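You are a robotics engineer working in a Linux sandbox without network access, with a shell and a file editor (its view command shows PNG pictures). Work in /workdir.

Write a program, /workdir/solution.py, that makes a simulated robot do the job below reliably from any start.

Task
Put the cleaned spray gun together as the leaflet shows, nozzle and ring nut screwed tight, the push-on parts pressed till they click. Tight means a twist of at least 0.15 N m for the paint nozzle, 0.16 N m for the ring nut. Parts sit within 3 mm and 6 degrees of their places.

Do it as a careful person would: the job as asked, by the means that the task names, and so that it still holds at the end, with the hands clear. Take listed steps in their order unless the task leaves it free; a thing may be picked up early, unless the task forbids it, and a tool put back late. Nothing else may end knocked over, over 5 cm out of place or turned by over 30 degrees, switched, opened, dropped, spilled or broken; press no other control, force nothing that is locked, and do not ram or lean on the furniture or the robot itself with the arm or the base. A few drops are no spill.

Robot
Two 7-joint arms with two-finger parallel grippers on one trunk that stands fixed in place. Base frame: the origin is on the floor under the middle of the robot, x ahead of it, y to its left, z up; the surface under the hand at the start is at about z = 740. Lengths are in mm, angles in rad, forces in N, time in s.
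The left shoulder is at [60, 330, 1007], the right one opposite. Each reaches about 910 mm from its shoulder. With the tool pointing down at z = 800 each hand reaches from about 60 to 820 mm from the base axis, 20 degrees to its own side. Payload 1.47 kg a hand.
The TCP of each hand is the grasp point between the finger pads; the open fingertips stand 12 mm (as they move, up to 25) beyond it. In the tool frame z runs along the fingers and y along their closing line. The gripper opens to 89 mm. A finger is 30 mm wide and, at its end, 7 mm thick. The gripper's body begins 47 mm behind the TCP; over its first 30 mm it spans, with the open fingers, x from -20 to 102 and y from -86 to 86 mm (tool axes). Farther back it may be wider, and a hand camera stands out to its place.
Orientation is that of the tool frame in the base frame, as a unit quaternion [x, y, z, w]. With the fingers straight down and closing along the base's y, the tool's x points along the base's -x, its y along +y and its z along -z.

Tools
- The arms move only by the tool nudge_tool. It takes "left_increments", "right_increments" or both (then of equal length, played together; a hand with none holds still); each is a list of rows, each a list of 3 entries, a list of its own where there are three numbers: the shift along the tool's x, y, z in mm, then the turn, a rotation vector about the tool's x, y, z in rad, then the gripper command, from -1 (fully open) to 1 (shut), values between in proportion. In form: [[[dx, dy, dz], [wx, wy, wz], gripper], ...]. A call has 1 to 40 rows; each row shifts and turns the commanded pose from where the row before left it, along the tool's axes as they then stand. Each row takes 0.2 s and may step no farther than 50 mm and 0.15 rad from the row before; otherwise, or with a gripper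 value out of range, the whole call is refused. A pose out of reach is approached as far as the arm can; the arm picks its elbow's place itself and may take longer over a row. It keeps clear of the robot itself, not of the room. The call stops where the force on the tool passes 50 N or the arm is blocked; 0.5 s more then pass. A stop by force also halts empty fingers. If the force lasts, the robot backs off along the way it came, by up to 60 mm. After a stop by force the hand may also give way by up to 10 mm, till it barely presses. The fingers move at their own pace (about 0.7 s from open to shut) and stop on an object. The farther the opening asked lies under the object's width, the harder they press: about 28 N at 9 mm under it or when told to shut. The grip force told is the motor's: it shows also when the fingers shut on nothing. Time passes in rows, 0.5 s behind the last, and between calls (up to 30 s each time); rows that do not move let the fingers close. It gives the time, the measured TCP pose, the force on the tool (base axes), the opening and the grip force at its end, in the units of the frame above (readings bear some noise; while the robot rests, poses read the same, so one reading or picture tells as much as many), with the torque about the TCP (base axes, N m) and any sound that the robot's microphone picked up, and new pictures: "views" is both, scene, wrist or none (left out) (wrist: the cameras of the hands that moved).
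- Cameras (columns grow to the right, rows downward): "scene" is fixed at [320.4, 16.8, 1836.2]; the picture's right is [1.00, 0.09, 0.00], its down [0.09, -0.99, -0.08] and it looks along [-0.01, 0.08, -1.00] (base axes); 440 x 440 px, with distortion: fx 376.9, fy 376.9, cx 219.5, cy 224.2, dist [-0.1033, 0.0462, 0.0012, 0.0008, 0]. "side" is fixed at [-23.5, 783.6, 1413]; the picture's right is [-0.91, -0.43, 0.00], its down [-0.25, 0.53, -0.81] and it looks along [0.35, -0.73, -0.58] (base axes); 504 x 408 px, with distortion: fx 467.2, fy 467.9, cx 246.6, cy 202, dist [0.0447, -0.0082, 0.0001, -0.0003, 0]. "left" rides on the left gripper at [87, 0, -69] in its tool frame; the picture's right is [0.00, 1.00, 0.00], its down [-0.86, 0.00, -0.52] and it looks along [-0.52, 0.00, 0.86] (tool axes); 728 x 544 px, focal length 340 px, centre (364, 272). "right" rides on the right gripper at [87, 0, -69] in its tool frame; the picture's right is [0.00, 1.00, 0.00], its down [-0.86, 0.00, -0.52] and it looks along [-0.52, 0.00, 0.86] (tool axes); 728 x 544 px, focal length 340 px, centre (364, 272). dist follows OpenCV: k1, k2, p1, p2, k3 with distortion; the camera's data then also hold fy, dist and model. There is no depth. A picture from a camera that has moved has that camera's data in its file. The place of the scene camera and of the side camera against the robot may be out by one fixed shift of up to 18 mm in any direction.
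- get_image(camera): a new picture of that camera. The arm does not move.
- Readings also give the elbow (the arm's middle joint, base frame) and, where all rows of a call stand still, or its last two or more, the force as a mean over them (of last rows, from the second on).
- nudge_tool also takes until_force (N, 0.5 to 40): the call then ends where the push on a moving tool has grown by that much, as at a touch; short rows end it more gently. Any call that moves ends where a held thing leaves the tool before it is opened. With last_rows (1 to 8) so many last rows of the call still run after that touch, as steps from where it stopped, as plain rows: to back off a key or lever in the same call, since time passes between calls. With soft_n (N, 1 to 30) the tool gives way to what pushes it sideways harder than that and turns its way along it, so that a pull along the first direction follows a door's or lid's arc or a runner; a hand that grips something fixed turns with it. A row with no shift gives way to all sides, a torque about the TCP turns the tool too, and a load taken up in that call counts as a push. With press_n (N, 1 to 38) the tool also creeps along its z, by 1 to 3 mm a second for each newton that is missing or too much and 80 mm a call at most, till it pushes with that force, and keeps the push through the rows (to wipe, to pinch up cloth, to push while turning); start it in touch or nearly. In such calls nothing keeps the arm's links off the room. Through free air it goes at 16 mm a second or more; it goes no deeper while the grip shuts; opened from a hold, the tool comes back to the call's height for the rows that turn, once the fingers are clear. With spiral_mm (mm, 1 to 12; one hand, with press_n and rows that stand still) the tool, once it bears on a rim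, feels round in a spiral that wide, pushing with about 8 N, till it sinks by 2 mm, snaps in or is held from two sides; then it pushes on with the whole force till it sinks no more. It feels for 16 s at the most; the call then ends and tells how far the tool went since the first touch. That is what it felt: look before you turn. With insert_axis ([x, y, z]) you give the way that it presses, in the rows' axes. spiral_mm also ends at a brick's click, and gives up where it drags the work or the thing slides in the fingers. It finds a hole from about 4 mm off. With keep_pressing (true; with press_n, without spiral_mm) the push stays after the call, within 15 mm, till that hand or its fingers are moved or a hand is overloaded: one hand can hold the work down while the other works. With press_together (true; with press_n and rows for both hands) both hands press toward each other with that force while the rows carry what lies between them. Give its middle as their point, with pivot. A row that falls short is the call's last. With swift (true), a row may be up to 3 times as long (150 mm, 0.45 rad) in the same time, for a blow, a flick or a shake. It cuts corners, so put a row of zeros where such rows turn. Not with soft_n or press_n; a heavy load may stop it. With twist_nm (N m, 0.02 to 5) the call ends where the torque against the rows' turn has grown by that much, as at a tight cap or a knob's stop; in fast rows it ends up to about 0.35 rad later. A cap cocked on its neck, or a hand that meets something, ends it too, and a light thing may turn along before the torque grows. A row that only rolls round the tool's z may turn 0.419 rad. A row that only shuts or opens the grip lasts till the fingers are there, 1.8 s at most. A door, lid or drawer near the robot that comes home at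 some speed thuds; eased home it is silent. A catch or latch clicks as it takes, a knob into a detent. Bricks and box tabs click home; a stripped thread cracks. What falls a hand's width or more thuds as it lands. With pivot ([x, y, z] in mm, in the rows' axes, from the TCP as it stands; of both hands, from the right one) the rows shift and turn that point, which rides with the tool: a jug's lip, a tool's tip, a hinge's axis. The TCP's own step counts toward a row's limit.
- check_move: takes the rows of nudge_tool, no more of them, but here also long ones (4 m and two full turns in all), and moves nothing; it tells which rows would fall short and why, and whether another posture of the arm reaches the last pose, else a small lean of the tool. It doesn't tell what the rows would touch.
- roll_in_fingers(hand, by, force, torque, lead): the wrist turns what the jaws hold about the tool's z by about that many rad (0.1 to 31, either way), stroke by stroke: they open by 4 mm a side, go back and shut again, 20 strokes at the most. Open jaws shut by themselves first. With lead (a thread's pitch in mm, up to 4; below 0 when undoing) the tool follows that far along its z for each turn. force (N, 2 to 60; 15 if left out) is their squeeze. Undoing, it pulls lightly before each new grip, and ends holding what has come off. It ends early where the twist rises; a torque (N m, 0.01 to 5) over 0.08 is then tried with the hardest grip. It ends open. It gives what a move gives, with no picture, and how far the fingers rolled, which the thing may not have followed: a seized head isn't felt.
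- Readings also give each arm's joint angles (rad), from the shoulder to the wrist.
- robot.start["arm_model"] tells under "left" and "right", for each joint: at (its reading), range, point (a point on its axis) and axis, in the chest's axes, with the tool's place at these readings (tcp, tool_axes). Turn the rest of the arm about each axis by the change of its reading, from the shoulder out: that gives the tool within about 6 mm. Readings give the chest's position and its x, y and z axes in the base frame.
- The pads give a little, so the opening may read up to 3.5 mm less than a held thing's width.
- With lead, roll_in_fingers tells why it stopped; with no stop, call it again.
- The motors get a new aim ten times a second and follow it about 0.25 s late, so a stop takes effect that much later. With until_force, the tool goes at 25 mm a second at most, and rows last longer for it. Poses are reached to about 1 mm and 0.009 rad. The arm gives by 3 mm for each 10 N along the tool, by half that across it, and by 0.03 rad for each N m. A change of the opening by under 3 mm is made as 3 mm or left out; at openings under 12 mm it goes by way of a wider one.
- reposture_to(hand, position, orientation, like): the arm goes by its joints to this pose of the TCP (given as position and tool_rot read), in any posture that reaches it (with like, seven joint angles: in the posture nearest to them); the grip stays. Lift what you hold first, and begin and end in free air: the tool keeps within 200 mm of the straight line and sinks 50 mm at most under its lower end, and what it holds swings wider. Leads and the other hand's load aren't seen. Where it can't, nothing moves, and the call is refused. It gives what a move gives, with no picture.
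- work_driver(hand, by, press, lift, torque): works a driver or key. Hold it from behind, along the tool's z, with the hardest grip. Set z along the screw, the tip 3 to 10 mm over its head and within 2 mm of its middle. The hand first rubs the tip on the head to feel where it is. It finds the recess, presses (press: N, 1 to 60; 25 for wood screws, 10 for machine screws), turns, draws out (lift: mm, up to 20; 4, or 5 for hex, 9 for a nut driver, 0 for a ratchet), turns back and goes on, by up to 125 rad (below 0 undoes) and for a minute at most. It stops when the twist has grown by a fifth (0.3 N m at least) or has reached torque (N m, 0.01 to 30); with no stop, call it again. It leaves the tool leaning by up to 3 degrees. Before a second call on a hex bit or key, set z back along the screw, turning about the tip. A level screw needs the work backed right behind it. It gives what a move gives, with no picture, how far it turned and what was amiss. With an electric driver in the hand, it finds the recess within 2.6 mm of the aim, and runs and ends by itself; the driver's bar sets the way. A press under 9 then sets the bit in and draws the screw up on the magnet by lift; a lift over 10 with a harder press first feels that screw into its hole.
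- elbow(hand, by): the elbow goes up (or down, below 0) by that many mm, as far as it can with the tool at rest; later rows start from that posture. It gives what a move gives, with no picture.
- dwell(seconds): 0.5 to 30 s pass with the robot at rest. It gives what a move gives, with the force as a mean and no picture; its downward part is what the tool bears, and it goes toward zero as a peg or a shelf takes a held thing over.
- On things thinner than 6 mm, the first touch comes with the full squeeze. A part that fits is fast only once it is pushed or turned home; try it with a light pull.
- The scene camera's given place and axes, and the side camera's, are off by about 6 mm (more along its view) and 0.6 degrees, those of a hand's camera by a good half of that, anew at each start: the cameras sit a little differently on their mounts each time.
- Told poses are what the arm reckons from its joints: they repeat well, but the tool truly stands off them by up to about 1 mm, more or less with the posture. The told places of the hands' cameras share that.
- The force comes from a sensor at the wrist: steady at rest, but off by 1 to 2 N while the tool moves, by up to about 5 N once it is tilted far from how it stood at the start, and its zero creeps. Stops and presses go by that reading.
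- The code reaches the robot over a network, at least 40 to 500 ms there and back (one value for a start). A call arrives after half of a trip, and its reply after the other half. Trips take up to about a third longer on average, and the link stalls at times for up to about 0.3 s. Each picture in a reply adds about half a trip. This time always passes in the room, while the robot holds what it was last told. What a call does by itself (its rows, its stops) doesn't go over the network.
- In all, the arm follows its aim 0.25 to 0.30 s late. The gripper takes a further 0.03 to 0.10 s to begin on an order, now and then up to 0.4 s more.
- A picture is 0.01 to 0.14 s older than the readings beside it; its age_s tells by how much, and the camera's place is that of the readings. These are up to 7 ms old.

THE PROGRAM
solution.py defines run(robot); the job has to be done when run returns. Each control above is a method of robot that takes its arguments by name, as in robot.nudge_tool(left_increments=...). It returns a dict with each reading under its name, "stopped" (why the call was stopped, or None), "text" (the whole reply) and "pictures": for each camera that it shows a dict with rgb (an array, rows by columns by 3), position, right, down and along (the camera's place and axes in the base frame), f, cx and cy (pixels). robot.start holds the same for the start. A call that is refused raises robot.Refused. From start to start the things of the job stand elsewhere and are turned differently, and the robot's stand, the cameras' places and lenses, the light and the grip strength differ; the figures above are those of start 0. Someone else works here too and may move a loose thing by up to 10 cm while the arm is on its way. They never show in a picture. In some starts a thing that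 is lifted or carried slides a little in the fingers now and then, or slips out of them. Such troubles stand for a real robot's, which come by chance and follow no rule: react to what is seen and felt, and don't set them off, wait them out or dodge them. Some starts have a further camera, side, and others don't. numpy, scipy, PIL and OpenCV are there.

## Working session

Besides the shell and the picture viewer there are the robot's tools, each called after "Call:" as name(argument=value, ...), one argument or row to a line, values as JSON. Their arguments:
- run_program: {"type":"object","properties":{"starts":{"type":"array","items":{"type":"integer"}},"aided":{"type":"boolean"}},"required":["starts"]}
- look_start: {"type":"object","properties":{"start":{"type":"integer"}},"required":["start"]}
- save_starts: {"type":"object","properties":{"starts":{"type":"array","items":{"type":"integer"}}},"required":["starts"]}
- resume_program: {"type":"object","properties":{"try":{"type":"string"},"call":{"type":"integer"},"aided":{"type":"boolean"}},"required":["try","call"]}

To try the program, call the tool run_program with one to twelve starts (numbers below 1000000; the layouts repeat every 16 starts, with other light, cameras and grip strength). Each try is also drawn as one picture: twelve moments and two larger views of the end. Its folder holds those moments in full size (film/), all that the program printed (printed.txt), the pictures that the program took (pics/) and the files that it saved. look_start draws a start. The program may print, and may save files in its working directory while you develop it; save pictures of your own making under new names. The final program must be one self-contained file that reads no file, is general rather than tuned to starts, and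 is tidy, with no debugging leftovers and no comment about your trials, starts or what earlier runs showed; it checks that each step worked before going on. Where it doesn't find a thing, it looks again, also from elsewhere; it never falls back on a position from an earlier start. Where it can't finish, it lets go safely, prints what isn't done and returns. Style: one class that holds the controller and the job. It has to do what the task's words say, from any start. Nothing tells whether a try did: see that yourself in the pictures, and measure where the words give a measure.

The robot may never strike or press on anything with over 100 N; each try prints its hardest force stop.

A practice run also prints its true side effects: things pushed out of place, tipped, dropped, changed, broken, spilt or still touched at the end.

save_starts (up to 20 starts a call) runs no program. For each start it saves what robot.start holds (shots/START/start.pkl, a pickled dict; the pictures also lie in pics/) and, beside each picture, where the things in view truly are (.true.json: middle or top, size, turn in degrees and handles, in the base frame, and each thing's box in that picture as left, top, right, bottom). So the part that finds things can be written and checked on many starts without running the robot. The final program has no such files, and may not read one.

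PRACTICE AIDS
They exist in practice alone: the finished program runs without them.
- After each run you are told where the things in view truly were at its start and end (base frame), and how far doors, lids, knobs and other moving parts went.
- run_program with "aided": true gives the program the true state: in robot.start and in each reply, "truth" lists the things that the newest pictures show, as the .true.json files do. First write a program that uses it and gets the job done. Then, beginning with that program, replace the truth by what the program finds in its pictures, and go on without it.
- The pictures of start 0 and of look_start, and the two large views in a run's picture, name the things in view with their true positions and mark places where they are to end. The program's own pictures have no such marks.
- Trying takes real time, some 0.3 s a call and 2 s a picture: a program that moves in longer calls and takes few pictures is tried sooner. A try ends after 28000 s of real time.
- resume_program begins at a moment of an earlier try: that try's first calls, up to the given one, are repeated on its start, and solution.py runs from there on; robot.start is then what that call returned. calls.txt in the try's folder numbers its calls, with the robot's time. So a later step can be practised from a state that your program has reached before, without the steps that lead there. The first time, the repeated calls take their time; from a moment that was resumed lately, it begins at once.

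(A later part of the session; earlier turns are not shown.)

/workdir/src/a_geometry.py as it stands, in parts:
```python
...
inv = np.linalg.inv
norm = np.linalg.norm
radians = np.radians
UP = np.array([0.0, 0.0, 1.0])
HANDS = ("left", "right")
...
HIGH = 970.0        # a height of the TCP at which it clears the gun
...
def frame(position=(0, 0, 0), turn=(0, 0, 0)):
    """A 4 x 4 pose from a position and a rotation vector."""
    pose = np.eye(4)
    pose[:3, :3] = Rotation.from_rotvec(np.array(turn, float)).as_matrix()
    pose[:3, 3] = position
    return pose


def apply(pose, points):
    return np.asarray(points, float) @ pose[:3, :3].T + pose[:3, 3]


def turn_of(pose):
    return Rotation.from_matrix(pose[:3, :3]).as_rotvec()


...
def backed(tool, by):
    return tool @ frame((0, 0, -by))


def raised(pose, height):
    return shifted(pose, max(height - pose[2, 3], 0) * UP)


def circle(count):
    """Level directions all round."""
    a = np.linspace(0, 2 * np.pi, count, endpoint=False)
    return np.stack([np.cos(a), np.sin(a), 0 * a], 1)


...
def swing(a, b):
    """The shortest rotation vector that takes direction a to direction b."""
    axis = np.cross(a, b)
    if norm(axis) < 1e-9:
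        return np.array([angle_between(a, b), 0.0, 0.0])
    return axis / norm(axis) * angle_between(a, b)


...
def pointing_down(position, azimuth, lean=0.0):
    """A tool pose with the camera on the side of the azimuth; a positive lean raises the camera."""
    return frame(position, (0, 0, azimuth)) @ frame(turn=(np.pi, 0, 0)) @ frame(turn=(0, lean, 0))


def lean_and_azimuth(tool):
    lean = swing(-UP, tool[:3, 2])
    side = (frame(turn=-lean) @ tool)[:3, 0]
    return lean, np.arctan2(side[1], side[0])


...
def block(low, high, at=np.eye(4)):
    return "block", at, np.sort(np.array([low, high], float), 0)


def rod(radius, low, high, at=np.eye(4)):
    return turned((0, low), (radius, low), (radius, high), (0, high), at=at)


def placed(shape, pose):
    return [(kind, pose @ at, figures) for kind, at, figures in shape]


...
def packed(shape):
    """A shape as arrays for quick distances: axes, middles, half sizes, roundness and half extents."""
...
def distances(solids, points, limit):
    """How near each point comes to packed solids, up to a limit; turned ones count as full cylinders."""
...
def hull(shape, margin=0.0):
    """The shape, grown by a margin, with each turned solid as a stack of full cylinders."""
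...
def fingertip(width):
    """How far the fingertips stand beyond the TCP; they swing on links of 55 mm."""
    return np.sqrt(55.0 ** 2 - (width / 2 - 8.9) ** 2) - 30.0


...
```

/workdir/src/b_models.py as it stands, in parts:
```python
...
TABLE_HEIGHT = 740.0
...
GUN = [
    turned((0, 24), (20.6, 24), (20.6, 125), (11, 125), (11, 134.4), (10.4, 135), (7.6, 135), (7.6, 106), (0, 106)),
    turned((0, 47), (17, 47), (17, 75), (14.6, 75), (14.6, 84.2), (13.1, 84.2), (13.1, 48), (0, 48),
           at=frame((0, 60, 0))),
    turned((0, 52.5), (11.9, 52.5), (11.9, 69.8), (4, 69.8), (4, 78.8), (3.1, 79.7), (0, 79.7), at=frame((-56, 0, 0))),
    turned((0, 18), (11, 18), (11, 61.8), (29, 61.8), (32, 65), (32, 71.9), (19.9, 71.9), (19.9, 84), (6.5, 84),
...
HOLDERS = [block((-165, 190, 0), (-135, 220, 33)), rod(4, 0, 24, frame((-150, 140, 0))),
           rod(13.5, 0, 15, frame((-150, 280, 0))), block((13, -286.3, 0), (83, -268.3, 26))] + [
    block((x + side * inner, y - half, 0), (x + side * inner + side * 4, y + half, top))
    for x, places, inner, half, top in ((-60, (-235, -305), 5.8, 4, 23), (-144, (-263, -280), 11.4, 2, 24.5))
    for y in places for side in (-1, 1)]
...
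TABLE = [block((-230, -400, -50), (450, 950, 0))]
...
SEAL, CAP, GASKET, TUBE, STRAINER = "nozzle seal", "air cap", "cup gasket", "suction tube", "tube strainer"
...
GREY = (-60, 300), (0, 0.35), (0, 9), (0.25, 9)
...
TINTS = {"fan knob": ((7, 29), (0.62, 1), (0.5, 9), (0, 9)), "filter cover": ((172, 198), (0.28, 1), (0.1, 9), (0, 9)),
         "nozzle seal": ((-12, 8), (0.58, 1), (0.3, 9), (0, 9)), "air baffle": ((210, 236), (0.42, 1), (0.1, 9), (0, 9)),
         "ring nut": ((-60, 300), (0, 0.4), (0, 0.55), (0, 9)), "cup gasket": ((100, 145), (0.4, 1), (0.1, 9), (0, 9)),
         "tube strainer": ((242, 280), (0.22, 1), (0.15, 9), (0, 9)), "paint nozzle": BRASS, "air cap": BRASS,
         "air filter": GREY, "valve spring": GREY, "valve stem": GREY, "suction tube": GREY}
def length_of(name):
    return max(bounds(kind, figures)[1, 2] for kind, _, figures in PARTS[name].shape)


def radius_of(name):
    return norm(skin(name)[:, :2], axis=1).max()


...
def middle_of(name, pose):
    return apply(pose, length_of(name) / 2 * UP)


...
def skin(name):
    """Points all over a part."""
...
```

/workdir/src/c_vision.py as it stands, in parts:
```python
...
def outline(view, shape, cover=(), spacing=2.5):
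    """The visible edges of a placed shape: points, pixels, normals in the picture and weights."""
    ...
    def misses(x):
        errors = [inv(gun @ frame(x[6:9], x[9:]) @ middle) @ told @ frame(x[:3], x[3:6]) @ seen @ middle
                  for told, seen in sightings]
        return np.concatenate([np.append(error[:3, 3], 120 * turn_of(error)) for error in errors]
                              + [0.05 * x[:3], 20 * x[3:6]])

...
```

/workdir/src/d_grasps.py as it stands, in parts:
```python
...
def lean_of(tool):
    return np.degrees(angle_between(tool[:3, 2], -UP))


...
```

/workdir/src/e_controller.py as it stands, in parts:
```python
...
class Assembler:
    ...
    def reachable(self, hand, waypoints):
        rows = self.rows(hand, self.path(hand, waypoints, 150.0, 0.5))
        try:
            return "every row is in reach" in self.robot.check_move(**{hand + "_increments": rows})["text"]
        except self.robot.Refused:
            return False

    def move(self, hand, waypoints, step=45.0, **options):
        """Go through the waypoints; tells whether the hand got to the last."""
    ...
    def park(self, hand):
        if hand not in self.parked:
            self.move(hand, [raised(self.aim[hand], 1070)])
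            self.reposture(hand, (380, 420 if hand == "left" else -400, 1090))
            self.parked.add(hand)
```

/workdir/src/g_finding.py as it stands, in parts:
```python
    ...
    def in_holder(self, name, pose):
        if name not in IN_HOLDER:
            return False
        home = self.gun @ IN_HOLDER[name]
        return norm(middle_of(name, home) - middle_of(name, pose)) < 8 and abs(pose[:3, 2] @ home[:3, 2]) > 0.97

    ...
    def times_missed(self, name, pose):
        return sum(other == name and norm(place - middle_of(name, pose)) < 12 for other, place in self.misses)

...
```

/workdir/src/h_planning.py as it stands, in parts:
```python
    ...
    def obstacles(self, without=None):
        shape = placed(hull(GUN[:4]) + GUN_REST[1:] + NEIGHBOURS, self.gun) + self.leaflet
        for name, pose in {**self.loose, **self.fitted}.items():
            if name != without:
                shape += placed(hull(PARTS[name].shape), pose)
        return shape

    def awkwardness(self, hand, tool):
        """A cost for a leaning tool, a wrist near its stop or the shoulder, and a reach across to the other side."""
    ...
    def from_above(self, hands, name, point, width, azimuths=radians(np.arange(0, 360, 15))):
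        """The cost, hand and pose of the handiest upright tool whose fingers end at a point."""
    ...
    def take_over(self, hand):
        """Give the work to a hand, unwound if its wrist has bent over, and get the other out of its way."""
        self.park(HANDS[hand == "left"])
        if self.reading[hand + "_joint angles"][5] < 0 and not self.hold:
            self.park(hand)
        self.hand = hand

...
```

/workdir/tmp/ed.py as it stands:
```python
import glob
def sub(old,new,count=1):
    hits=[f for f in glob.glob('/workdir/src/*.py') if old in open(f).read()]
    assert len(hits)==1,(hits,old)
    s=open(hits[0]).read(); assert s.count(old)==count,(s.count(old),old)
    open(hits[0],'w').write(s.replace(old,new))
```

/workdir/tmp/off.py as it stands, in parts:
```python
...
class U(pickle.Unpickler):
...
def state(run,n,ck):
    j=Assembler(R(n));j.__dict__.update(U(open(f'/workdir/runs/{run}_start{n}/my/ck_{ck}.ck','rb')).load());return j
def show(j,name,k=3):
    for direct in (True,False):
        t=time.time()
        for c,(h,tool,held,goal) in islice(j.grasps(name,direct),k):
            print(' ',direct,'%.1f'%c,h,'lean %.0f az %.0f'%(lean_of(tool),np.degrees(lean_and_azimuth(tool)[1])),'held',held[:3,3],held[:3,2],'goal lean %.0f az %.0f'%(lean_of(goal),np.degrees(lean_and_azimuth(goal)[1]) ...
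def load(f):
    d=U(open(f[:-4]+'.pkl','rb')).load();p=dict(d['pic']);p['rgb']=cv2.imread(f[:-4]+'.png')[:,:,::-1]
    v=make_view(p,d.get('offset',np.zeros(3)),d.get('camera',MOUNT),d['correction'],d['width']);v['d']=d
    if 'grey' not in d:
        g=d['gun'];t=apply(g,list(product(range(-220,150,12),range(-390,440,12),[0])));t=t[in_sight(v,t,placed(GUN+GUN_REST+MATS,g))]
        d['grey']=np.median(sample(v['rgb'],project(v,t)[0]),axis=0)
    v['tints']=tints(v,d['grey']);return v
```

View /workdir/tmp/o.png

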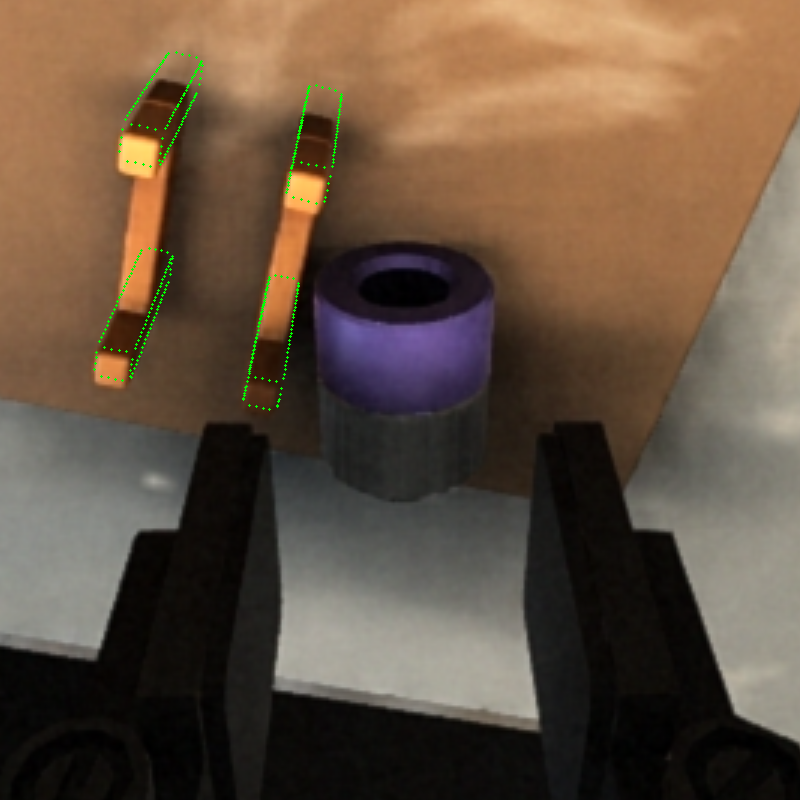

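```bash
cd /workdir/tmp; cat > e19.py <<'E'
from ed import sub
# holders: cross bars
sub('''           rod(13.5, 0, 15, frame((-150, 280, 0))), block((13, -286.3, 0), (83, -268.3, 26))] + [
    block((x + side * inner, y - half, 0), (x + side * inner + side * 4, y + half, top))
    for x, places, inner, half, top in ((-60, (-235, -305), 5.8, 4, 23), (-144, (-263, -280), 11.4, 2, 24.5))
    for y in places for side in (-1, 1)]''','''           rod(13.5, 0, 15, frame((-150, 280, 0))), block((13, -286.3, 0), (83, -268.3, 26))] + [
    block((x + left, y - half, 0), (x + right, y + half, top - sunk))
    for x, places, inner, half, top in ((-60, (-235, -305), 5.8, 4, 23), (-144, (-263, -280), 11.4, 2, 24.5))
    for y in places for left, right, sunk in ((-inner - 4, -inner, 0), (-inner, inner, inner), (inner, inner + 4, 0))]''')
sub('''        shape = self.obstacles(name)
        solids, floor, everything''','''        shape = self.obstacles(name) + ([] if self.in_holder(name, pose) else placed(HOLDERS, self.gun))
        solids, floor, everything''')
# variety
sub('''        self.vain_searches = 0
        self.fitted''','''        self.failed = []        # hands and their poses that haven't worked for this part
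        self.vain_searches = 0
        self.fitted''')
sub('''        self.doubted, self.misses, self.vain_searches = [], [], 0''','''        self.doubted, self.misses, self.failed, self.vain_searches = [], [], [], 0''')
sub('''        """A cost for a leaning tool, a wrist near its stop or the shoulder, and a reach across to the other side."""''',
'''        """A cost for a leaning tool, a wrist near its stop or the shoulder, a reach across, and a pose that failed."""''')
sub('''        return (lean / 12 + (lean / 35) ** 2 + twist / 300 + (max(twist - 110, 0) / 25) ** 2
''','''        failed = sum(other == hand and norm(old[:3, 3] - tool[:3, 3]) < 70 and norm(turn_of(inv(old) @ tool)) < 0.35
                     for other, old in self.failed)
        return (lean / 12 + (lean / 35) ** 2 + twist / 300 + (max(twist - 110, 0) / 25) ** 2 + 3 * failed
''')
sub('''        self.misses.append((name, middle_of(name, pose)))
''','''        self.misses.append((name, middle_of(name, pose)))
        self.failed.append((self.hand, self.tool(self.hand)))
''')
sub('''        """Move through free air."""
        if not self.move(hand, waypoints, 40):
''','''        """Move through free air; an empty hand that falls short is sent to its parking place, to set out afresh."""
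        if not self.move(hand, waypoints, 40):
            self.failed.append((hand, waypoints[-1]))
            if not self.reading["stopped"] and not self.hold:
                self.move(hand, [backed(self.aim[hand], 30)], 15)
                self.park(hand)
''')
sub('''            options += [(self.awkwardness(hand, tool) + 2 * turn, tool) for tool in tools if tool[2, 2] < -0.45]''',
'''            options += [(self.awkwardness(hand, tool) + (12 if self.laid_down else 2) * turn, tool)
                        for tool in tools if tool[2, 2] < -0.45]''')
sub('''            if distances(others, points, 1).min() > -3 and seen > 0.5 and (share > 0.1 or TINTS[name] is GREY):''',
'''            borne = distances(table, middle_of(name, pose)[None] * (1, 1, 0) + (TABLE_HEIGHT - 20) * UP, 1)[0] < 0
            free = distances(others, points, 1).min() > -3
            if borne and free and seen > 0.5 and (share > 0.1 or TINTS[name] is GREY):''')
sub('''        others = packed(self.obstacles(name)[len(hull(GUN[:4])):])
''','''        others, table = packed(self.obstacles(name)[len(hull(GUN[:4])):]), packed(placed(TABLE, self.gun))
''')
sub('''    def from_above(self, hands, name, point, width, azimuths=radians(np.arange(0, 360, 15))):
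        """The cost, hand and pose of the handiest upright tool whose fingers end at a point."""
        solids, floor = packed(self.obstacles(name)), packed(self.floor())
        options = []
        for azimuth in azimuths:
            tool = pointing_down(point + fingertip(width) * UP, azimuth)
            cost''','''    def from_above(self, hands, name, point, width, azimuths=radians(np.arange(0, 360, 15)), leans=((0, 0, 0),)):
        """The cost, hand and pose of the handiest tool in reach whose fingers end at a point."""
        solids, floor = packed(self.obstacles(name)), packed(self.floor())
        options = []
        for azimuth, lean in product(azimuths, leans):
            tool = frame(point, lean) @ pointing_down(fingertip(width) * UP, azimuth)
            cost''')
sub('''        return min(options, key=lambda option: option[0])

    def way_out''','''        options.sort(key=lambda option: option[0])
        for cost, hand, tool in options[:12]:
            self.take_over(hand)
            if cost > 50 or self.reachable(hand, [raised(tool, HIGH), tool]):
                return cost, hand, tool
        return options[0]

    def way_out''')
sub('''        cost, hand, tool = self.from_above(HANDS, name, top, 0)''','''        cost, hand, tool = self.from_above(HANDS, name, top, 0, leans=np.vstack([0 * UP, 0.45 * circle(8)]))''')
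sub('''        if not self.move(hand, [tool], 4, until_force=3):
            self.miss''','''        by_wall = name == GASKET and abs(held[1, 2]) < 0.7
        if name == GASKET and free and not by_wall:    # it sags on its rim
            tool = backed(tool, -1.2 * (1 + self.times_missed(name, pose)))
        if not self.move(hand, [tool], 4, until_force=3):
            self.miss''')
sub('''        if name == GASKET and abs(held[1, 2]) < 0.7:    # lying flat''','''        if by_wall:    # lying flat''')
sub('''    step = 7.5 if name == TUBE else 15
''','''    if radius_of(name) > length_of(name):
        turns += [frame(turn=tilt * way) for tilt in (0.7, 1.1) for way in circle(12)]
    step = 7.5 if name == TUBE else 15
''')
sub('''"""Poses about its middle in which a part may lie: on either end, propped on an edge, or on its side."""''','''"""Poses about its middle in which a part may lie: on either end, propped up, or on its side."""''')
sub('''10 + length_of(name) / 8, cover)''','''10 + max(length_of(name), 2 * radius_of(name)) / 8, cover)''')
E
python3 e19.py; cat > t72.py <<'E'
exec(open('/workdir/tmp/off.py').read())
def at(run,n,ck,f):
    j=state(run,n,ck);v=load(glob.glob(f'/workdir/runs/{run}_start{n}/my/{f}_*.png')[0]);j.loose=dict(v['d']['loose']);j.fitted=dict(v['d']['fitted']);j.take_over=lambda h:0;j.reachable=lambda *a:True;return j,v
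def stand(j,name,m,axis):
    return frame(j.gun[:3,3]+m,swing(UP,np.array(axis,float)))@frame(-length_of(name)/2*UP)
for n,ck,f,name,m,ax in ((70,'tube','620',TUBE,(152,-216,5.2),(-0.26,0.96,0)),(74,'knob','040','fan knob',(-32.1,37.8,23.4),(0,0,1)),(72,'spring',sorted(glob.glob('/workdir/runs/065_start72/my/*_spring.png'))[8].split('/')[-1][:3],'valve spring',(-53,-1,6.2),(0.08,1,0)),(73,'strainer','315',STRAINER,(-156.5,-296.7,16.75),(-0.96,-0.27,0))):
    j,v=at('065',n,ck,f); j.loose[name]=stand(j,name,m,ax); print(name); show(j,name,2)
    points=apply(j.loose[name],skin(name)); top=points[points[:,2]>points[:,2].max()-1].mean(0)
    for leans in (np.zeros((1,3)),np.vstack([0*UP,0.45*circle(8)])):
        t=time.time();c,h,tool=j.from_above(HANDS,name,top,0,leans=leans); print('  drag',c,h,lean_of(tool),np.degrees(lean_and_azimuth(tool)[1]),j.way_out(name,tool),time.time()-t)
j,v=at('065',73,'spring','197');j.laid_down=True;show(j,'valve spring')
E
python3 t72.py
```

```text
suction tube
  drag 99.02458862045141 right 7.016709298534876e-15 0.0 None 0.022242069244384766
  drag 99.02458862045141 right 7.016709298534876e-15 0.0 None 0.0943155288696289
fan knob
  drag 99.00466763497774 left 7.016709298534876e-15 -30.00000000000003 None 0.025115966796875
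  drag 4.968836033900441 right 25.78310078088705 105.00000000000001 [-41.57  17.22   0.  ] 0.1270749568939209
valve spring
  drag 99.2305543303372 right 7.016709298534876e-15 89.99999999999999 None 0.016492128372192383
  drag 99.2305543303372 right 7.016709298534876e-15 89.99999999999999 None 0.09792780876159668
tube strainer
  True 6.5 right lean 0 az 16 held [29.5   0.   21.48] [-1. -0. -0.] goal lean 0 az 90 0.2s
  True 8.3 right lean 15 az 16 held [29.5   0.   21.48] [-1. -0. -0.] goal lean 0 az 90 0.3s
  False 6.4 right lean 0 az 16 held [29.5   0.   21.48] [-1. -0. -0.] goal lean 0 az 90 0.4s
  False 8.2 right lean 15 az 16 held [29.5   0.   21.48] [-1. -0. -0.] goal lean 0 az 90 0.5s
  drag 0.025184021792084253 right 7.016709298534875e-15 15.000000000000002 [ -0. -45.   0.] 0.023876667022705078
  drag 0.025184021792084253 right 7.016709298534875e-15 15.000000000000002 [ -0. -45.   0.] 0.11248922348022461
  False 18.9 left lean 0 az 1 held [-20.     0.    21.44] [ 1. -0. -0.] goal lean 0 az -0 0.6s
  False 19.4 left lean 30 az 1 held [-15.59   0.    36.94] [ 0.87 -0.   -0.5 ] goal lean 60 az 30 0.6s
  False 21.8 left lean 15 az 1 held [-21.39   0.    29.6 ] [ 0.97 -0.   -0.26] goal lean 15 az -0 0.6s
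```

```bash
cd /workdir/tmp; cat > e20.py <<'E'
from ed import sub
sub('(12 if self.laid_down else 2) * turn','(14 if self.laid_down else 2) * turn')
sub('''        for direct, limit in ((True, 40 if self.laid_down or name == SEAL else 16), (False, 30), (True, 60)):''',
'''        limits = (40, 55, 60) if self.laid_down or name == SEAL else (16, 30, 60)
        for direct, limit in zip((True, False, True), limits):''')
E
python3 e20.py; cat > t73.py <<'E'
exec(open('/workdir/tmp/t72.py').read().split('for n,ck,f')[0])
j,v=at('065',70,'tube','619');name=TUBE; j.loose[name]=stand(j,name,(152,-216,5.2),(-0.26,0.96,0))
print((inv(j.gun)@j.leaflet[1][1])[:3], distances(packed(j.leaflet),apply(j.loose[name],skin(name)),50).min())
im=np.uint8(v['rgb'][:,:,::-1].copy())
for p in outline(v,j.leaflet,spacing=3)[1]: cv2.circle(im,tuple(np.int32(p)),1,(0,255,0),-1)
cv2.imwrite('o.png',im)
E
python3 t73.py
```

```text
[[  0.98   0.21   0.   198.74]
 [ -0.21   0.98   0.    -6.52]
 [ -0.    -0.     1.     4.27]] -2.524511368491801
```

View /workdir/tmp/o.png

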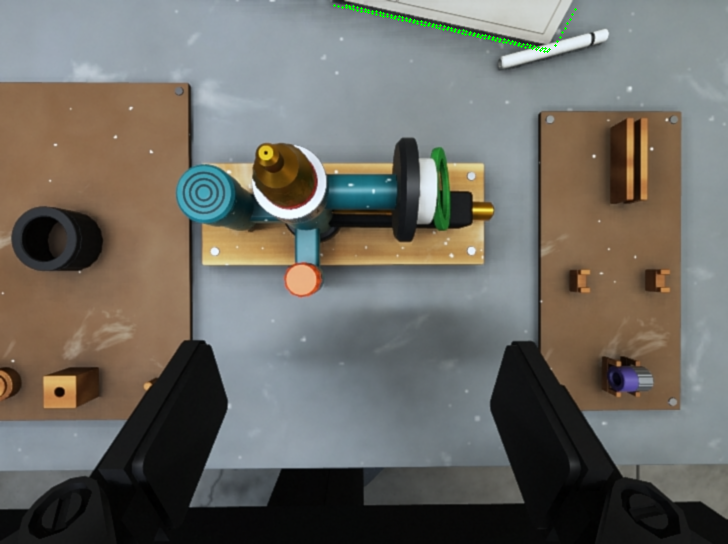

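```bash
cd /workdir/tmp; cat > e21.py <<'E'
from ed import sub
sub('''        top = points[points[:, 2] > points[:, 2].max() - 1].mean(0)
''','''        crest = points[points[:, 2] > points[:, 2].max() - 1]
        top = (crest.mean(0) + crest[distances(packed(self.obstacles(name)), crest, 90).argmax()]) / 2
''')
E
python3 e21.py; cat > t74.py <<'E'
import glob,re,pickle,numpy as np,collections
exec(open('/workdir/tmp/off.py').read())
res=collections.defaultdict(list)
for r in sorted(glob.glob('/workdir/runs/04[568]_start*')+glob.glob('/workdir/runs/06[45]_start*')):
    d=None
    for l in open(r+'/log.txt'):
        if l.startswith('look'): f=l.split()[2]; d=None
        m=re.match(r'   watch (.*) (-?[\d.]+)',l)
        if m and float(m[2])<0.34:
            d=d or U(open(f'{r}/{f}.pkl','rb')).load()
            t=[t for t in d['truth'] or [] if t['name']==m[1]]
            if m[1] not in d['loose']: continue
            e=norm(middle_of(m[1],d['loose'][m[1]])-t[0]['centre']) if t else 999
            res[m[1],e>6].append(float(m[2]))
for k in sorted(res): print(k,len(res[k]),sorted(res[k])[:14] if not k[1] else sorted(res[k]))
E
python3 t74.py
```

```text
('air baffle', np.True_) 7 [0.04, 0.21, 0.25, 0.27, 0.27, 0.28, 0.32]
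('air cap', np.False_) 1 [0.24]
('air cap', np.True_) 1 [0.01]
('air filter', np.False_) 4 [0.3, 0.31, 0.31, 0.33]
('air filter', np.True_) 3 [0.03, 0.31, 0.32]
('cup gasket', np.False_) 1 [0.3]
('fan knob', np.False_) 4 [0.22, 0.24, 0.33, 0.33]
('fan knob', np.True_) 3 [-0.01, 0.16, 0.16]
('filter cover', np.True_) 1 [0.05]
('paint nozzle', np.False_) 32 [0.25, 0.25, 0.27, 0.28, 0.29, 0.29, 0.3, 0.3, 0.3, 0.31, 0.31, 0.31, 0.31, 0.31]
('paint nozzle', np.True_) 1 [0.0]
('ring nut', np.False_) 1 [0.32]
('suction tube', np.True_) 3 [0.2, 0.23, 0.32]
('tube strainer', np.False_) 18 [0.13, 0.15, 0.3, 0.3, 0.31, 0.31, 0.31, 0.31, 0.31, 0.32, 0.32, 0.32, 0.33, 0.33]
('valve spring', np.False_) 52 [0.17, 0.18, 0.21, 0.21, 0.21, 0.23, 0.24, 0.24, 0.24, 0.24, 0.24, 0.25, 0.25, 0.25]
('valve spring', np.True_) 7 [0.03, 0.13, 0.15, 0.17, 0.22, 0.25, 0.31]
('valve stem', np.False_) 30 [0.25, 0.26, 0.26, 0.27, 0.28, 0.28, 0.28, 0.28, 0.29, 0.29, 0.29, 0.29, 0.29, 0.3]
('valve stem', np.True_) 1 [0.1]
```

```bash
cd /workdir; awk '/^===== nozzle seal/{on=1} on' runs/064_start67/log.txt | grep -v watch | cut -c1-140 | head -44; cd tmp; ls ../runs/064_start67/my | grep seal.png | head -20 | tr '\n' ' '
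```

```text
===== nozzle seal t=468 real=464
CHECKPOINT seal 265 470.0
move left True [239.61 239.52 988.8 ] [ 0.05 -0.6  -1.  ] [ 0.1 -0.3 -0.3]   
grip left 88.8 88.9 0.1 [ 0.1 -0.3 -0.3]
look left my/096_overlook_seal bias [-0.89 -1.41 -0.  ]
grip left 39 39.2 0.0 [ 0.1 -0.3 -0.2]
move left True [324.94 239.52 838.96] [-0.12 -0.23  0.44] [ 0.1 -0.6 -0.1]   
look left my/097_approach_seal bias [-0.67 -1.63  0.11]
move left True [325.28 239.07 803.95] [ 0.65 -0.4   0.66] [ 0.1 -0.4 -0.1]   
look left my/098_approach_seal bias [-1.05 -1.3  -0.02]
move left True [325.2  239.11 778.97] [ 0.54 -0.1   0.1 ] [-0.1 -0.7 -0.1] {'until_force': 3}  
grip left 31.0 31.7 0.9 [-0.1 -0.5 -0.1]
move left True [325.2  239.11 784.97] [ 0.14 -0.1  -0.3 ] [ 0.  -0.3 -0.3]   
move left True [390.2  239.11 773.11] [ 0.24  0.4  -0.03] [-0.2 -0.3 -0.2]   
grip left 39 39.2 0.0 [ 0.  -0.6 -0.1]
move left True [390.2  239.11 818.11] [ 0.24 -0.2   0.07] [ 0.1 -0.5 -0.4]   
  SEARCH ['nozzle seal']
move left True [263.25 319.5  980.07] [ 0.3  -0.9  -0.19] [ 0.  -0.6 -0.2]   
grip left 88.8 88.9 0.1 [ 0.  -0.6 -0.3]
look left my/099_overlook_seal bias [-0.8  -1.24 -0.16]
move left True [431.75 239.5  955.83] [0.25 0.46 0.41] [-0.2 -0.5 -0.2]   
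look left my/100_overlook_seal bias [-0.66 -1.47  0.14]
move left True [263.25 159.5  980.07] [-0.61  1.13  0.27] [-0.1 -0.6 -0.3]   
look left my/101_overlook_seal bias [-0.76 -1.45  0.01]
   candidate nozzle seal 0.00 [-84.62 280.66  10.98] [-0. -0.  1.]
   candidate nozzle seal 0.94 [-144.4   280.23   16.87] [0. 0. 1.]
move left True [248.24 239.08 985.47] [-0.2  -0.73 -0.26] [ 0.  -0.6 -0.2]   
look left my/102_overlook_seal bias [-1.08 -1.38  0.02]
grip left 39 38.7 0.1 [-0.1 -0.6 -0.1]
move left True [330.67 239.08 838.96] [ 0.46 -0.15  0.15] [ 0.  -0.5 -0.2]   
look left my/103_approach_seal bias [-1.52 -1.23 -0.1 ]
SETBACK nozzle seal it doesn't lie as planned
look left my/104_regroup_seal bias [-1.35 -1.25  0.12]
move left True [330.88 239.02 869.22] [-0.63  0.13 -0.1 ] [-0.4 -0.5 -0.1]   
move left True [247.45 238.94 985.77] [-0.7   0.91 -0.15] [-0.1 -0.6 -0.3]   
grip left 88.8 88.4 0.1 [-0.1 -0.5 -0.2]
look left my/105_overlook_seal bias [-0.8  -1.75 -0.04]
grip left 39 39.2 0.0 [-0.1 -0.6 -0.2]
move left True [330.15 238.94 838.55] [-0.05 -0.78  0.61] [-0.3 -0.4 -0.3]   
look left my/106_approach_seal bias [-0.64 -1.5   0.17]
SETBACK nozzle seal it doesn't lie as planned
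look left my/107_regroup_seal bias [-0.6  -1.52  0.32]
move left True [330.22 238.46 869.52] [ 1.27 -0.18 -0.3 ] [ 0.  -0.5 -0.1]   
move left True [247.49 238.79 985.76] [ 0.31  0.5  -0.54] [ 0.  -0.4 -0.3]   
096_overlook_seal.png 097_approach_seal.png 098_approach_seal.png 099_overlook_seal.png 100_overlook_seal.png 101_overlook_seal.png 102_overlook_seal.png 103_approach_seal.png 104_regroup_seal.png 105_overlook_seal.png 106_approach_seal.png 107_regroup_seal.png 108_overlook_seal.png 109_approach_seal.png 110_approach_seal.png 111_regroup_seal.png 112_overlook_seal.png 113_approach_seal.png 114_approach_seal.png 115_overlook_seal.png 
```

```bash
cd /workdir/tmp; cat > e22.py <<'E'
from ed import sub
sub('moved += [name] * int(score < 0.26)','moved += [name] * int(score < (0.2 if name == "valve spring" else 0.26))')
sub('STEPS = 24 ','STEPS = 30 ')
E
python3 e22.py; cd ..; grep CHECKP runs/065_start7[134]/log.txt | grep -E 'start71.*gasket|start73.*(spring|strainer)|start74.*(knob|seal)'; ./cfg "['/workdir/runs/065_start73/my/ck_spring.ck','stem']" 5
```

```text
runs/065_start71/log.txt:CHECKPOINT gasket 985 1836.3
runs/065_start73/log.txt:CHECKPOINT spring 438 802.7
runs/065_start73/log.txt:CHECKPOINT strainer 897 1609.0
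runs/065_start74/log.txt:CHECKPOINT knob 68 155.6
runs/065_start74/log.txt:CHECKPOINT seal 763 1302.5
2135 lines
```

Call:
resume_program(
  try="065_start73",
  call=438,
  aided=true,
)

```text
start 73: the program ran to its end; ended at 891 s after 55 calls; force stops 0; side effects: none; picture: runs/066_start73/film.png
truly, at the start (base frame, mm): valve spring middle [417.0, 201.0, 764.0], turned -35.0 degrees; valve stem middle [346.0, 454.0, 766.0], turned -158.0 degrees; nozzle seal middle [325.0, 340.0, 757.0], turned -90.0 degrees; air baffle middle [542.0, 62.0, 746.0], turned 50.0 degrees; air cap middle [637.0, 382.0, 761.0], turned 12.0 degrees; air filter middle [520.0, 239.0, 767.0], turned -147.0 degrees; paint nozzle middle [376.0, 11.0, 754.0], turned 36.0 degrees; ring nut middle [300.0, 154.0, 758.0], turned 66.0 degrees; filter cover middle [541.0, 372.0, 756.0], turned 30.0 degrees; fan knob middle [396.0, 111.0, 748.0], turned 83.0 degrees; cup gasket middle [523.0, -217.0, 775.0], turned 180.0 degrees; suction tube middle [414.0, -210.0, 763.0], turned 0.0 degrees; tube strainer middle [331.0, -214.0, 764.0], turned 180.0 degrees; leaflet middle [758.0, 26.0, 873.0], turned -80.0 degrees
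truly, at the end (base frame, mm): valve spring middle [475.0, 60.0, 863.0], turned -71.0 degrees; valve stem middle [346.0, 454.0, 766.0], turned -158.0 degrees; nozzle seal middle [325.0, 340.0, 757.0], turned -90.0 degrees; air baffle middle [542.0, 62.0, 746.0], turned 50.0 degrees; air cap middle [637.0, 382.0, 761.0], turned 12.0 degrees; air filter middle [474.0, 120.0, 811.0], turned -119.0 degrees; paint nozzle middle [376.0, 11.0, 754.0], turned 36.0 degrees; ring nut middle [300.0, 154.0, 758.0], turned 66.0 degrees; filter cover middle [475.0, 120.0, 827.0], turned -58.0 degrees; fan knob middle [419.0, 60.0, 819.0], turned 101.0 degrees; cup gasket middle [523.0, -217.0, 775.0], turned 180.0 degrees; suction tube middle [414.0, -210.0, 763.0], turned 0.0 degrees; tube strainer middle [331.0, -214.0, 764.0], turned 180.0 degrees; leaflet middle [758.0, 26.0, 873.0], turned -80.0 degrees
FAILED: [] t=890
```

```bash
cd /workdir; ./f 066 73 150 | grep -Ev 'candidate.* 0\.[0123]|watch' | head -30; ./cfg None 6
```

```text
===== valve spring t=803 real=0
  plan valve spring left direct True lean 0 az -15 held [ 0.    0.   48.94] [ 0. -0. -1.] 0.4s
  CMP located valve spring err [-2.68  0.71 -1.14] tilt est 0.0 true 0.0
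  CMP gripped w=12.0 s0=0.34 valve spring err [-2.62  0.28 -1.14] tilt est 0.2 true 0.0
  SLID [-0.13 -0.03  0.21] 2.5 deg
   >> nudge_tool heard: thud
  DROPPED at [-30.7   70.66 192.89]
TRUTH valve spring [-54.37 137.45  24.95] foot/top [ 6. 42.] tilt 0 yaw -58.0
SETBACK valve spring (drop)
  SEARCH ['valve spring']
   candidate valve spring 0.85 [-56.56 138.55  23.82] [-0. -0.  1.]
  plan valve spring left direct True lean 0 az -15 held [ 0.    0.   48.94] [ 0. -0. -1.] 1.3s
  CMP located valve spring err [-2.95  1.14 -1.15] tilt est 0.0 true 0.0
  CMP gripped w=12.8 s0=0.42 valve spring err [-2.32  0.45 -1.15] tilt est 0.2 true 1.0
   inserted to 6.6 of 18 [-0.2 -1.1  1.6]
  TRUE seat miss [ 1.63 -0.55  1.15] tilt 0 yaw -71.0
  seat valve spring score 0.46 height -0.8 tilt 0.7 [ 0.22 -0.02] yaw -0.0
END t=890 real=44
2135 lines
```

Call:
run_program(
  starts=[75,76,77,78,79,80],
  aided=true,
)

```text
start 75: the program ran to its end; ended at 2833 s after 1681 calls; force stops 0; side effects: none; picture: runs/067_start75/film.png
truly, at the start (base frame, mm): valve spring middle [358.0, -43.0, 758.0], turned -110.0 degrees; valve stem middle [319.0, 127.0, 766.0], turned 50.0 degrees; nozzle seal middle [325.0, 390.0, 757.0], turned -90.0 degrees; air baffle middle [314.0, 490.0, 746.0], turned -53.0 degrees; air cap middle [391.0, 68.0, 761.0], turned 166.0 degrees; air filter middle [281.0, 148.0, 761.0], turned -4.0 degrees; paint nozzle middle [289.0, -16.0, 754.0], turned 30.0 degrees; ring nut middle [590.0, 93.0, 754.0], turned -82.0 degrees; filter cover middle [322.0, 76.0, 750.0], turned -165.0 degrees; fan knob middle [690.0, 357.0, 748.0], turned 43.0 degrees; cup gasket middle [523.0, -167.0, 775.0], turned 180.0 degrees; suction tube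 middle [414.0, -160.0, 763.0], turned 0.0 degrees; tube strainer middle [331.0, -164.0, 764.0], turned 180.0 degrees; flow cup middle [510.0, 610.0, 781.0], turned -90.0 degrees; paint sieve middle [410.0, 610.0, 762.0], turned -90.0 degrees; bubble level middle [330.0, 610.0, 759.0], turned -90.0 degrees
truly, at the end (base frame, mm): valve spring middle [475.0, 110.0, 863.0], turned 65.0 degrees; valve stem middle [414.0, 134.0, 746.0], turned -176.0 degrees; nozzle seal middle [325.0, 390.0, 757.0], turned -90.0 degrees; air baffle middle [314.0, 490.0, 746.0], turned -53.0 degrees; air cap middle [391.0, 68.0, 761.0], turned 166.0 degrees; air filter middle [475.0, 170.0, 811.0], turned 7.0 degrees; paint nozzle middle [289.0, -16.0, 754.0], turned 30.0 degrees; ring nut middle [590.0, 93.0, 754.0], turned -82.0 degrees; filter cover middle [475.0, 170.0, 827.0], turned -159.0 degrees; fan knob middle [419.0, 110.0, 819.0], turned 5.0 degrees; cup gasket middle [475.0, 35.0, 840.0], turned 0.0 degrees; suction tube middle [475.0, -12.0, 840.0], turned -180.0 degrees; tube strainer middle [-5.0, -171.0, 56.0], turned 82.0 degrees; paint sieve middle [410.0, 610.0, 762.0], turned -90.0 degrees; bubble level middle [330.0, 610.0, 759.0], turned -90.0 degrees; flow cup middle [510.0, 610.0, 781.0], turned -90.0 degrees
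FAILED: ["valve stem: it isn't to be found", "tube strainer: it isn't to be found"] t=2833

start 76: the program ran to its end; ended at 2858 s after 1548 calls; force stops 0; side effects: none; picture: runs/067_start76/film.png
truly, at the start (base frame, mm): valve spring middle [412.0, -32.0, 758.0], turned 69.0 degrees; valve stem middle [435.0, 62.0, 766.0], turned -165.0 degrees; nozzle seal middle [375.0, 290.0, 757.0], turned -90.0 degrees; air baffle middle [361.0, 43.0, 746.0], turned -71.0 degrees; air cap middle [325.0, 202.0, 764.0], turned -145.0 degrees; air filter middle [598.0, 267.0, 767.0], turned 152.0 degrees; paint nozzle middle [504.0, 226.0, 760.0], turned 10.0 degrees; ring nut middle [439.0, 391.0, 754.0], turned -2.0 degrees; filter cover middle [593.0, 51.0, 750.0], turned -95.0 degrees; fan knob middle [540.0, 335.0, 753.0], turned 152.0 degrees; cup gasket middle [573.0, -267.0, 775.0], turned -180.0 degrees; suction tube middle [464.0, -260.0, 763.0], turned 0.0 degrees; tube strainer middle [381.0, -264.0, 764.0], turned 180.0 degrees
truly, at the end (base frame, mm): valve spring middle [525.0, 10.0, 863.0], turned 34.0 degrees; valve stem middle [472.0, 24.0, 746.0], turned 167.0 degrees; nozzle seal middle [375.0, 290.0, 757.0], turned -90.0 degrees; air baffle middle [361.0, 43.0, 746.0], turned -71.0 degrees; air cap middle [325.0, 202.0, 764.0], turned -145.0 degrees; air filter middle [525.0, 70.0, 811.0], turned 110.0 degrees; paint nozzle middle [504.0, 226.0, 760.0], turned 10.0 degrees; ring nut middle [439.0, 391.0, 754.0], turned -2.0 degrees; filter cover middle [525.0, 70.0, 827.0], turned -23.0 degrees; fan knob middle [469.0, 10.0, 819.0], turned -127.0 degrees; cup gasket middle [526.0, -136.0, 764.0], turned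 -30.0 degrees; suction tube middle [525.0, -112.0, 840.0], turned 180.0 degrees; tube strainer middle [525.0, -164.0, 840.0], turned -180.0 degrees; leaflet middle [789.0, 33.0, 873.0], turned -84.0 degrees; bubble level middle [380.0, 510.0, 759.0], turned -90.0 degrees; paint sieve middle [460.0, 510.0, 762.0], turned -90.0 degrees
FAILED: ["valve stem: it isn't to be found", "cup gasket: it isn't to be found"] t=2856

start 77: the program ran to its end; ended at 3034 s after 1750 calls; force stops 0; side effects: none; picture: runs/067_start77/film.png
truly, at the start (base frame, mm): valve spring middle [394.0, 66.0, 758.0], turned -105.0 degrees; valve stem middle [462.0, 69.0, 766.0], turned 151.0 degrees; nozzle seal middle [375.0, 290.0, 757.0], turned -90.0 degrees; air baffle middle [573.0, 206.0, 752.0], turned -97.0 degrees; air cap middle [590.0, 320.0, 767.0], turned 75.0 degrees; air filter middle [356.0, 62.0, 761.0], turned 177.0 degrees; paint nozzle middle [602.0, 29.0, 754.0], turned 14.0 degrees; ring nut middle [364.0, 409.0, 754.0], turned -154.0 degrees; filter cover middle [549.0, 407.0, 750.0], turned 77.0 degrees; fan knob middle [772.0, 231.0, 748.0], turned -132.0 degrees; cup gasket middle [573.0, -267.0, 775.0], turned -180.0 degrees; suction tube middle [464.0, -260.0, 763.0], turned 0.0 degrees; tube strainer middle [381.0, -264.0, 764.0], turned 180.0 degrees; leaflet middle [813.0, -52.0, 873.0], turned -95.0 degrees
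truly, at the end (base frame, mm): valve spring middle [525.0, 11.0, 863.0], turned 143.0 degrees; valve stem middle [525.0, 11.0, 882.0], turned -32.0 degrees; nozzle seal middle [524.0, 10.0, 867.0], turned 84.0 degrees; air baffle middle [525.0, 10.0, 871.0], turned -111.0 degrees; air cap middle [525.0, 10.0, 898.0], turned 90.0 degrees; air filter middle [525.0, 70.0, 811.0], turned -168.0 degrees; paint nozzle middle [525.0, 10.0, 890.0], turned 123.0 degrees; ring nut middle [525.0, 10.0, 872.0], turned -138.0 degrees; filter cover middle [525.0, 70.0, 827.0], turned -10.0 degrees; fan knob middle [469.0, 10.0, 819.0], turned -20.0 degrees; cup gasket middle [534.0, -127.0, 775.0], turned 0.0 degrees; suction tube middle [525.0, -112.0, 840.0], turned -180.0 degrees; tube strainer middle [525.0, -164.0, 840.0], turned 179.0 degrees; leaflet middle [813.0, -52.0, 873.0], turned -95.0 degrees; bubble level middle [380.0, 510.0, 759.0], turned -90.0 degrees; paint sieve middle [460.0, 510.0, 762.0], turned -90.0 degrees
FAILED: ["cup gasket: it isn't to be found"] t=3033

start 78: the program ran to its end; ended at 3153 s after 2022 calls; force stops 0; side effects: none; picture: runs/067_start78/film.png
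truly, at the start (base frame, mm): valve spring middle [282.0, 26.0, 758.0], turned -120.0 degrees; valve stem middle [430.0, 430.0, 766.0], turned -133.0 degrees; nozzle seal middle [325.0, 340.0, 757.0], turned -90.0 degrees; air baffle middle [325.0, 171.0, 751.0], turned -90.0 degrees; air cap middle [474.0, 252.0, 767.0], turned 39.0 degrees; air filter middle [409.0, 110.0, 761.0], turned 37.0 degrees; paint nozzle middle [556.0, -24.0, 754.0], turned -107.0 degrees; ring nut middle [390.0, -72.0, 754.0], turned -81.0 degrees; filter cover middle [511.0, 406.0, 750.0], turned 107.0 degrees; fan knob middle [699.0, 367.0, 748.0], turned -89.0 degrees; cup gasket middle [523.0, -217.0, 775.0], turned 180.0 degrees; suction tube middle [414.0, -210.0, 763.0], turned 0.0 degrees; tube strainer middle [331.0, -214.0, 764.0], turned 180.0 degrees; flow cup middle [510.0, 560.0, 781.0], turned -90.0 degrees; paint sieve middle [410.0, 560.0, 762.0], turned -90.0 degrees; bubble level middle [330.0, 560.0, 759.0], turned -90.0 degrees
truly, at the end (base frame, mm): valve spring middle [475.0, 60.0, 863.0], turned -97.0 degrees; valve stem middle [475.0, 60.0, 882.0], turned -121.0 degrees; nozzle seal middle [474.0, 60.0, 867.0], turned 17.0 degrees; air baffle middle [475.0, 60.0, 871.0], turned -46.0 degrees; air cap middle [476.0, 60.0, 898.0], turned 89.0 degrees; air filter middle [475.0, 121.0, 811.0], turned 174.0 degrees; paint nozzle middle [475.0, 60.0, 890.0], turned -164.0 degrees; ring nut middle [475.0, 60.0, 872.0], turned -45.0 degrees; filter cover middle [475.0, 120.0, 827.0], turned 130.0 degrees; fan knob middle [858.0, 389.0, 748.0], turned 102.0 degrees; cup gasket middle [475.0, -15.0, 840.0], turned 0.0 degrees; suction tube middle [475.0, -62.0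, 840.0], turned 0.0 degrees; tube strainer middle [414.0, -27.0, 750.0], turned 162.0 degrees; bubble level middle [330.0, 560.0, 759.0], turned -90.0 degrees; paint sieve middle [410.0, 560.0, 762.0], turned -90.0 degrees; flow cup middle [510.0, 560.0, 781.0], turned -90.0 degrees
FAILED: ["fan knob: the hand didn't get there", "tube strainer: it isn't to be found"] t=3153

start 79: the program ran to its end; ended at 3775 s after 1842 calls; force stops 0; side effects: hg strainer on the floor; picture: runs/067_start79/film.png
truly, at the start (base frame, mm): valve spring middle [639.0, 154.0, 758.0], turned 144.0 degrees; valve stem middle [443.0, 259.0, 772.0], turned -7.0 degrees; nozzle seal middle [375.0, 390.0, 757.0], turned -90.0 degrees; air baffle middle [607.0, 290.0, 752.0], turned -87.0 degrees; air cap middle [340.0, 133.0, 761.0], turned 147.0 degrees; air filter middle [418.0, 312.0, 767.0], turned 172.0 degrees; paint nozzle middle [536.0, 366.0, 760.0], turned 129.0 degrees; ring nut middle [430.0, 24.0, 754.0], turned 120.0 degrees; filter cover middle [476.0, 497.0, 750.0], turned 6.0 degrees; fan knob middle [605.0, -42.0, 748.0], turned -40.0 degrees; cup gasket middle [573.0, -167.0, 775.0], turned -180.0 degrees; suction tube middle [464.0, -160.0, 763.0], turned 0.0 degrees; tube strainer middle [381.0, -164.0, 764.0], turned 180.0 degrees
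truly, at the end (base frame, mm): valve spring middle [525.0, 110.0, 863.0], turned 108.0 degrees; valve stem middle [526.0, 110.0, 882.0], turned -75.0 degrees; nozzle seal middle [525.0, 110.0, 867.0], turned -144.0 degrees; air baffle middle [525.0, 110.0, 871.0], turned -114.0 degrees; air cap middle [526.0, 110.0, 898.0], turned 92.0 degrees; air filter middle [525.0, 171.0, 811.0], turned -131.0 degrees; paint nozzle middle [525.0, 110.0, 890.0], turned 60.0 degrees; ring nut middle [525.0, 110.0, 872.0], turned -113.0 degrees; filter cover middle [525.0, 170.0, 827.0], turned -99.0 degrees; fan knob middle [656.0, -23.0, 748.0], turned -119.0 degrees; cup gasket middle [525.0, 36.0, 840.0], turned 0.0 degrees; suction tube middle [525.0, -12.0, 840.0], turned -180.0 degrees; tube strainer middle [438.0, -521.0, 11.0], turned -119.0 degrees; bubble level middle [380.0, 610.0, 759.0], turned -90.0 degrees; paint sieve middle [460.0, 610.0, 762.0], turned -90.0 degrees; flow cup middle [560.0, 610.0, 781.0], turned -90.0 degrees
FAILED: ['fan knob: (drop)', "tube strainer: it isn't to be found"] t=3775

start 80: the program ran to its end; ended at 3190 s after 1914 calls; force stops 0; side effects: none; picture: runs/067_start80/film.png
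truly, at the start (base frame, mm): valve spring middle [444.0, 301.0, 764.0], turned 54.0 degrees; valve stem middle [375.0, 466.0, 766.0], turned -78.0 degrees; nozzle seal middle [275.0, 340.0, 757.0], turned -90.0 degrees; air baffle middle [651.0, 242.0, 746.0], turned 82.0 degrees; air cap middle [312.0, 114.0, 761.0], turned 6.0 degrees; air filter middle [223.0, 259.0, 761.0], turned 179.0 degrees; paint nozzle middle [212.0, 66.0, 754.0], turned -100.0 degrees; ring nut middle [474.0, 201.0, 760.0], turned -40.0 degrees; filter cover middle [351.0, 188.0, 756.0], turned 57.0 degrees; fan knob middle [498.0, 116.0, 748.0], turned 22.0 degrees; cup gasket middle [473.0, -217.0, 775.0], turned -180.0 degrees; suction tube middle [364.0, -210.0, 763.0], turned 0.0 degrees; tube strainer middle [281.0, -214.0, 764.0], turned 180.0 degrees; flow cup middle [460.0, 560.0, 781.0], turned -90.0 degrees; paint sieve middle [360.0, 560.0, 762.0], turned -90.0 degrees; bubble level middle [280.0, 560.0, 759.0], turned -90.0 degrees
truly, at the end (base frame, mm): valve spring middle [355.0, 161.0, 746.0], turned -114.0 degrees; valve stem middle [375.0, 466.0, 766.0], turned -78.0 degrees; nozzle seal middle [275.0, 340.0, 757.0], turned -90.0 degrees; air baffle middle [651.0, 242.0, 746.0], turned 82.0 degrees; air cap middle [311.0, 114.0, 761.0], turned 6.0 degrees; air filter middle [356.0, 121.0, 752.0], turned 20.0 degrees; paint nozzle middle [212.0, 66.0, 754.0], turned -100.0 degrees; ring nut middle [474.0, 201.0, 760.0], turned -40.0 degrees; filter cover middle [350.0, 190.0, 756.0], turned 57.0 degrees; fan knob middle [369.0, 60.0, 819.0], turned 15.0 degrees; cup gasket middle [470.0, -38.0, 758.0], turned -119.0 degrees; suction tube middle [425.0, -62.0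, 840.0], turned 0.0 degrees; tube strainer middle [367.0, -8.0, 750.0], turned -180.0 degrees; flow cup middle [460.0, 560.0, 781.0], turned -90.0 degrees; paint sieve middle [360.0, 560.0, 762.0], turned -90.0 degrees; bubble level middle [280.0, 560.0, 759.0], turned -90.0 degrees
FAILED: ["air filter: it isn't to be found", 'valve spring: there is no way to take it', "cup gasket: it isn't to be found", "tube strainer: it isn't to be found"] t=3190
```

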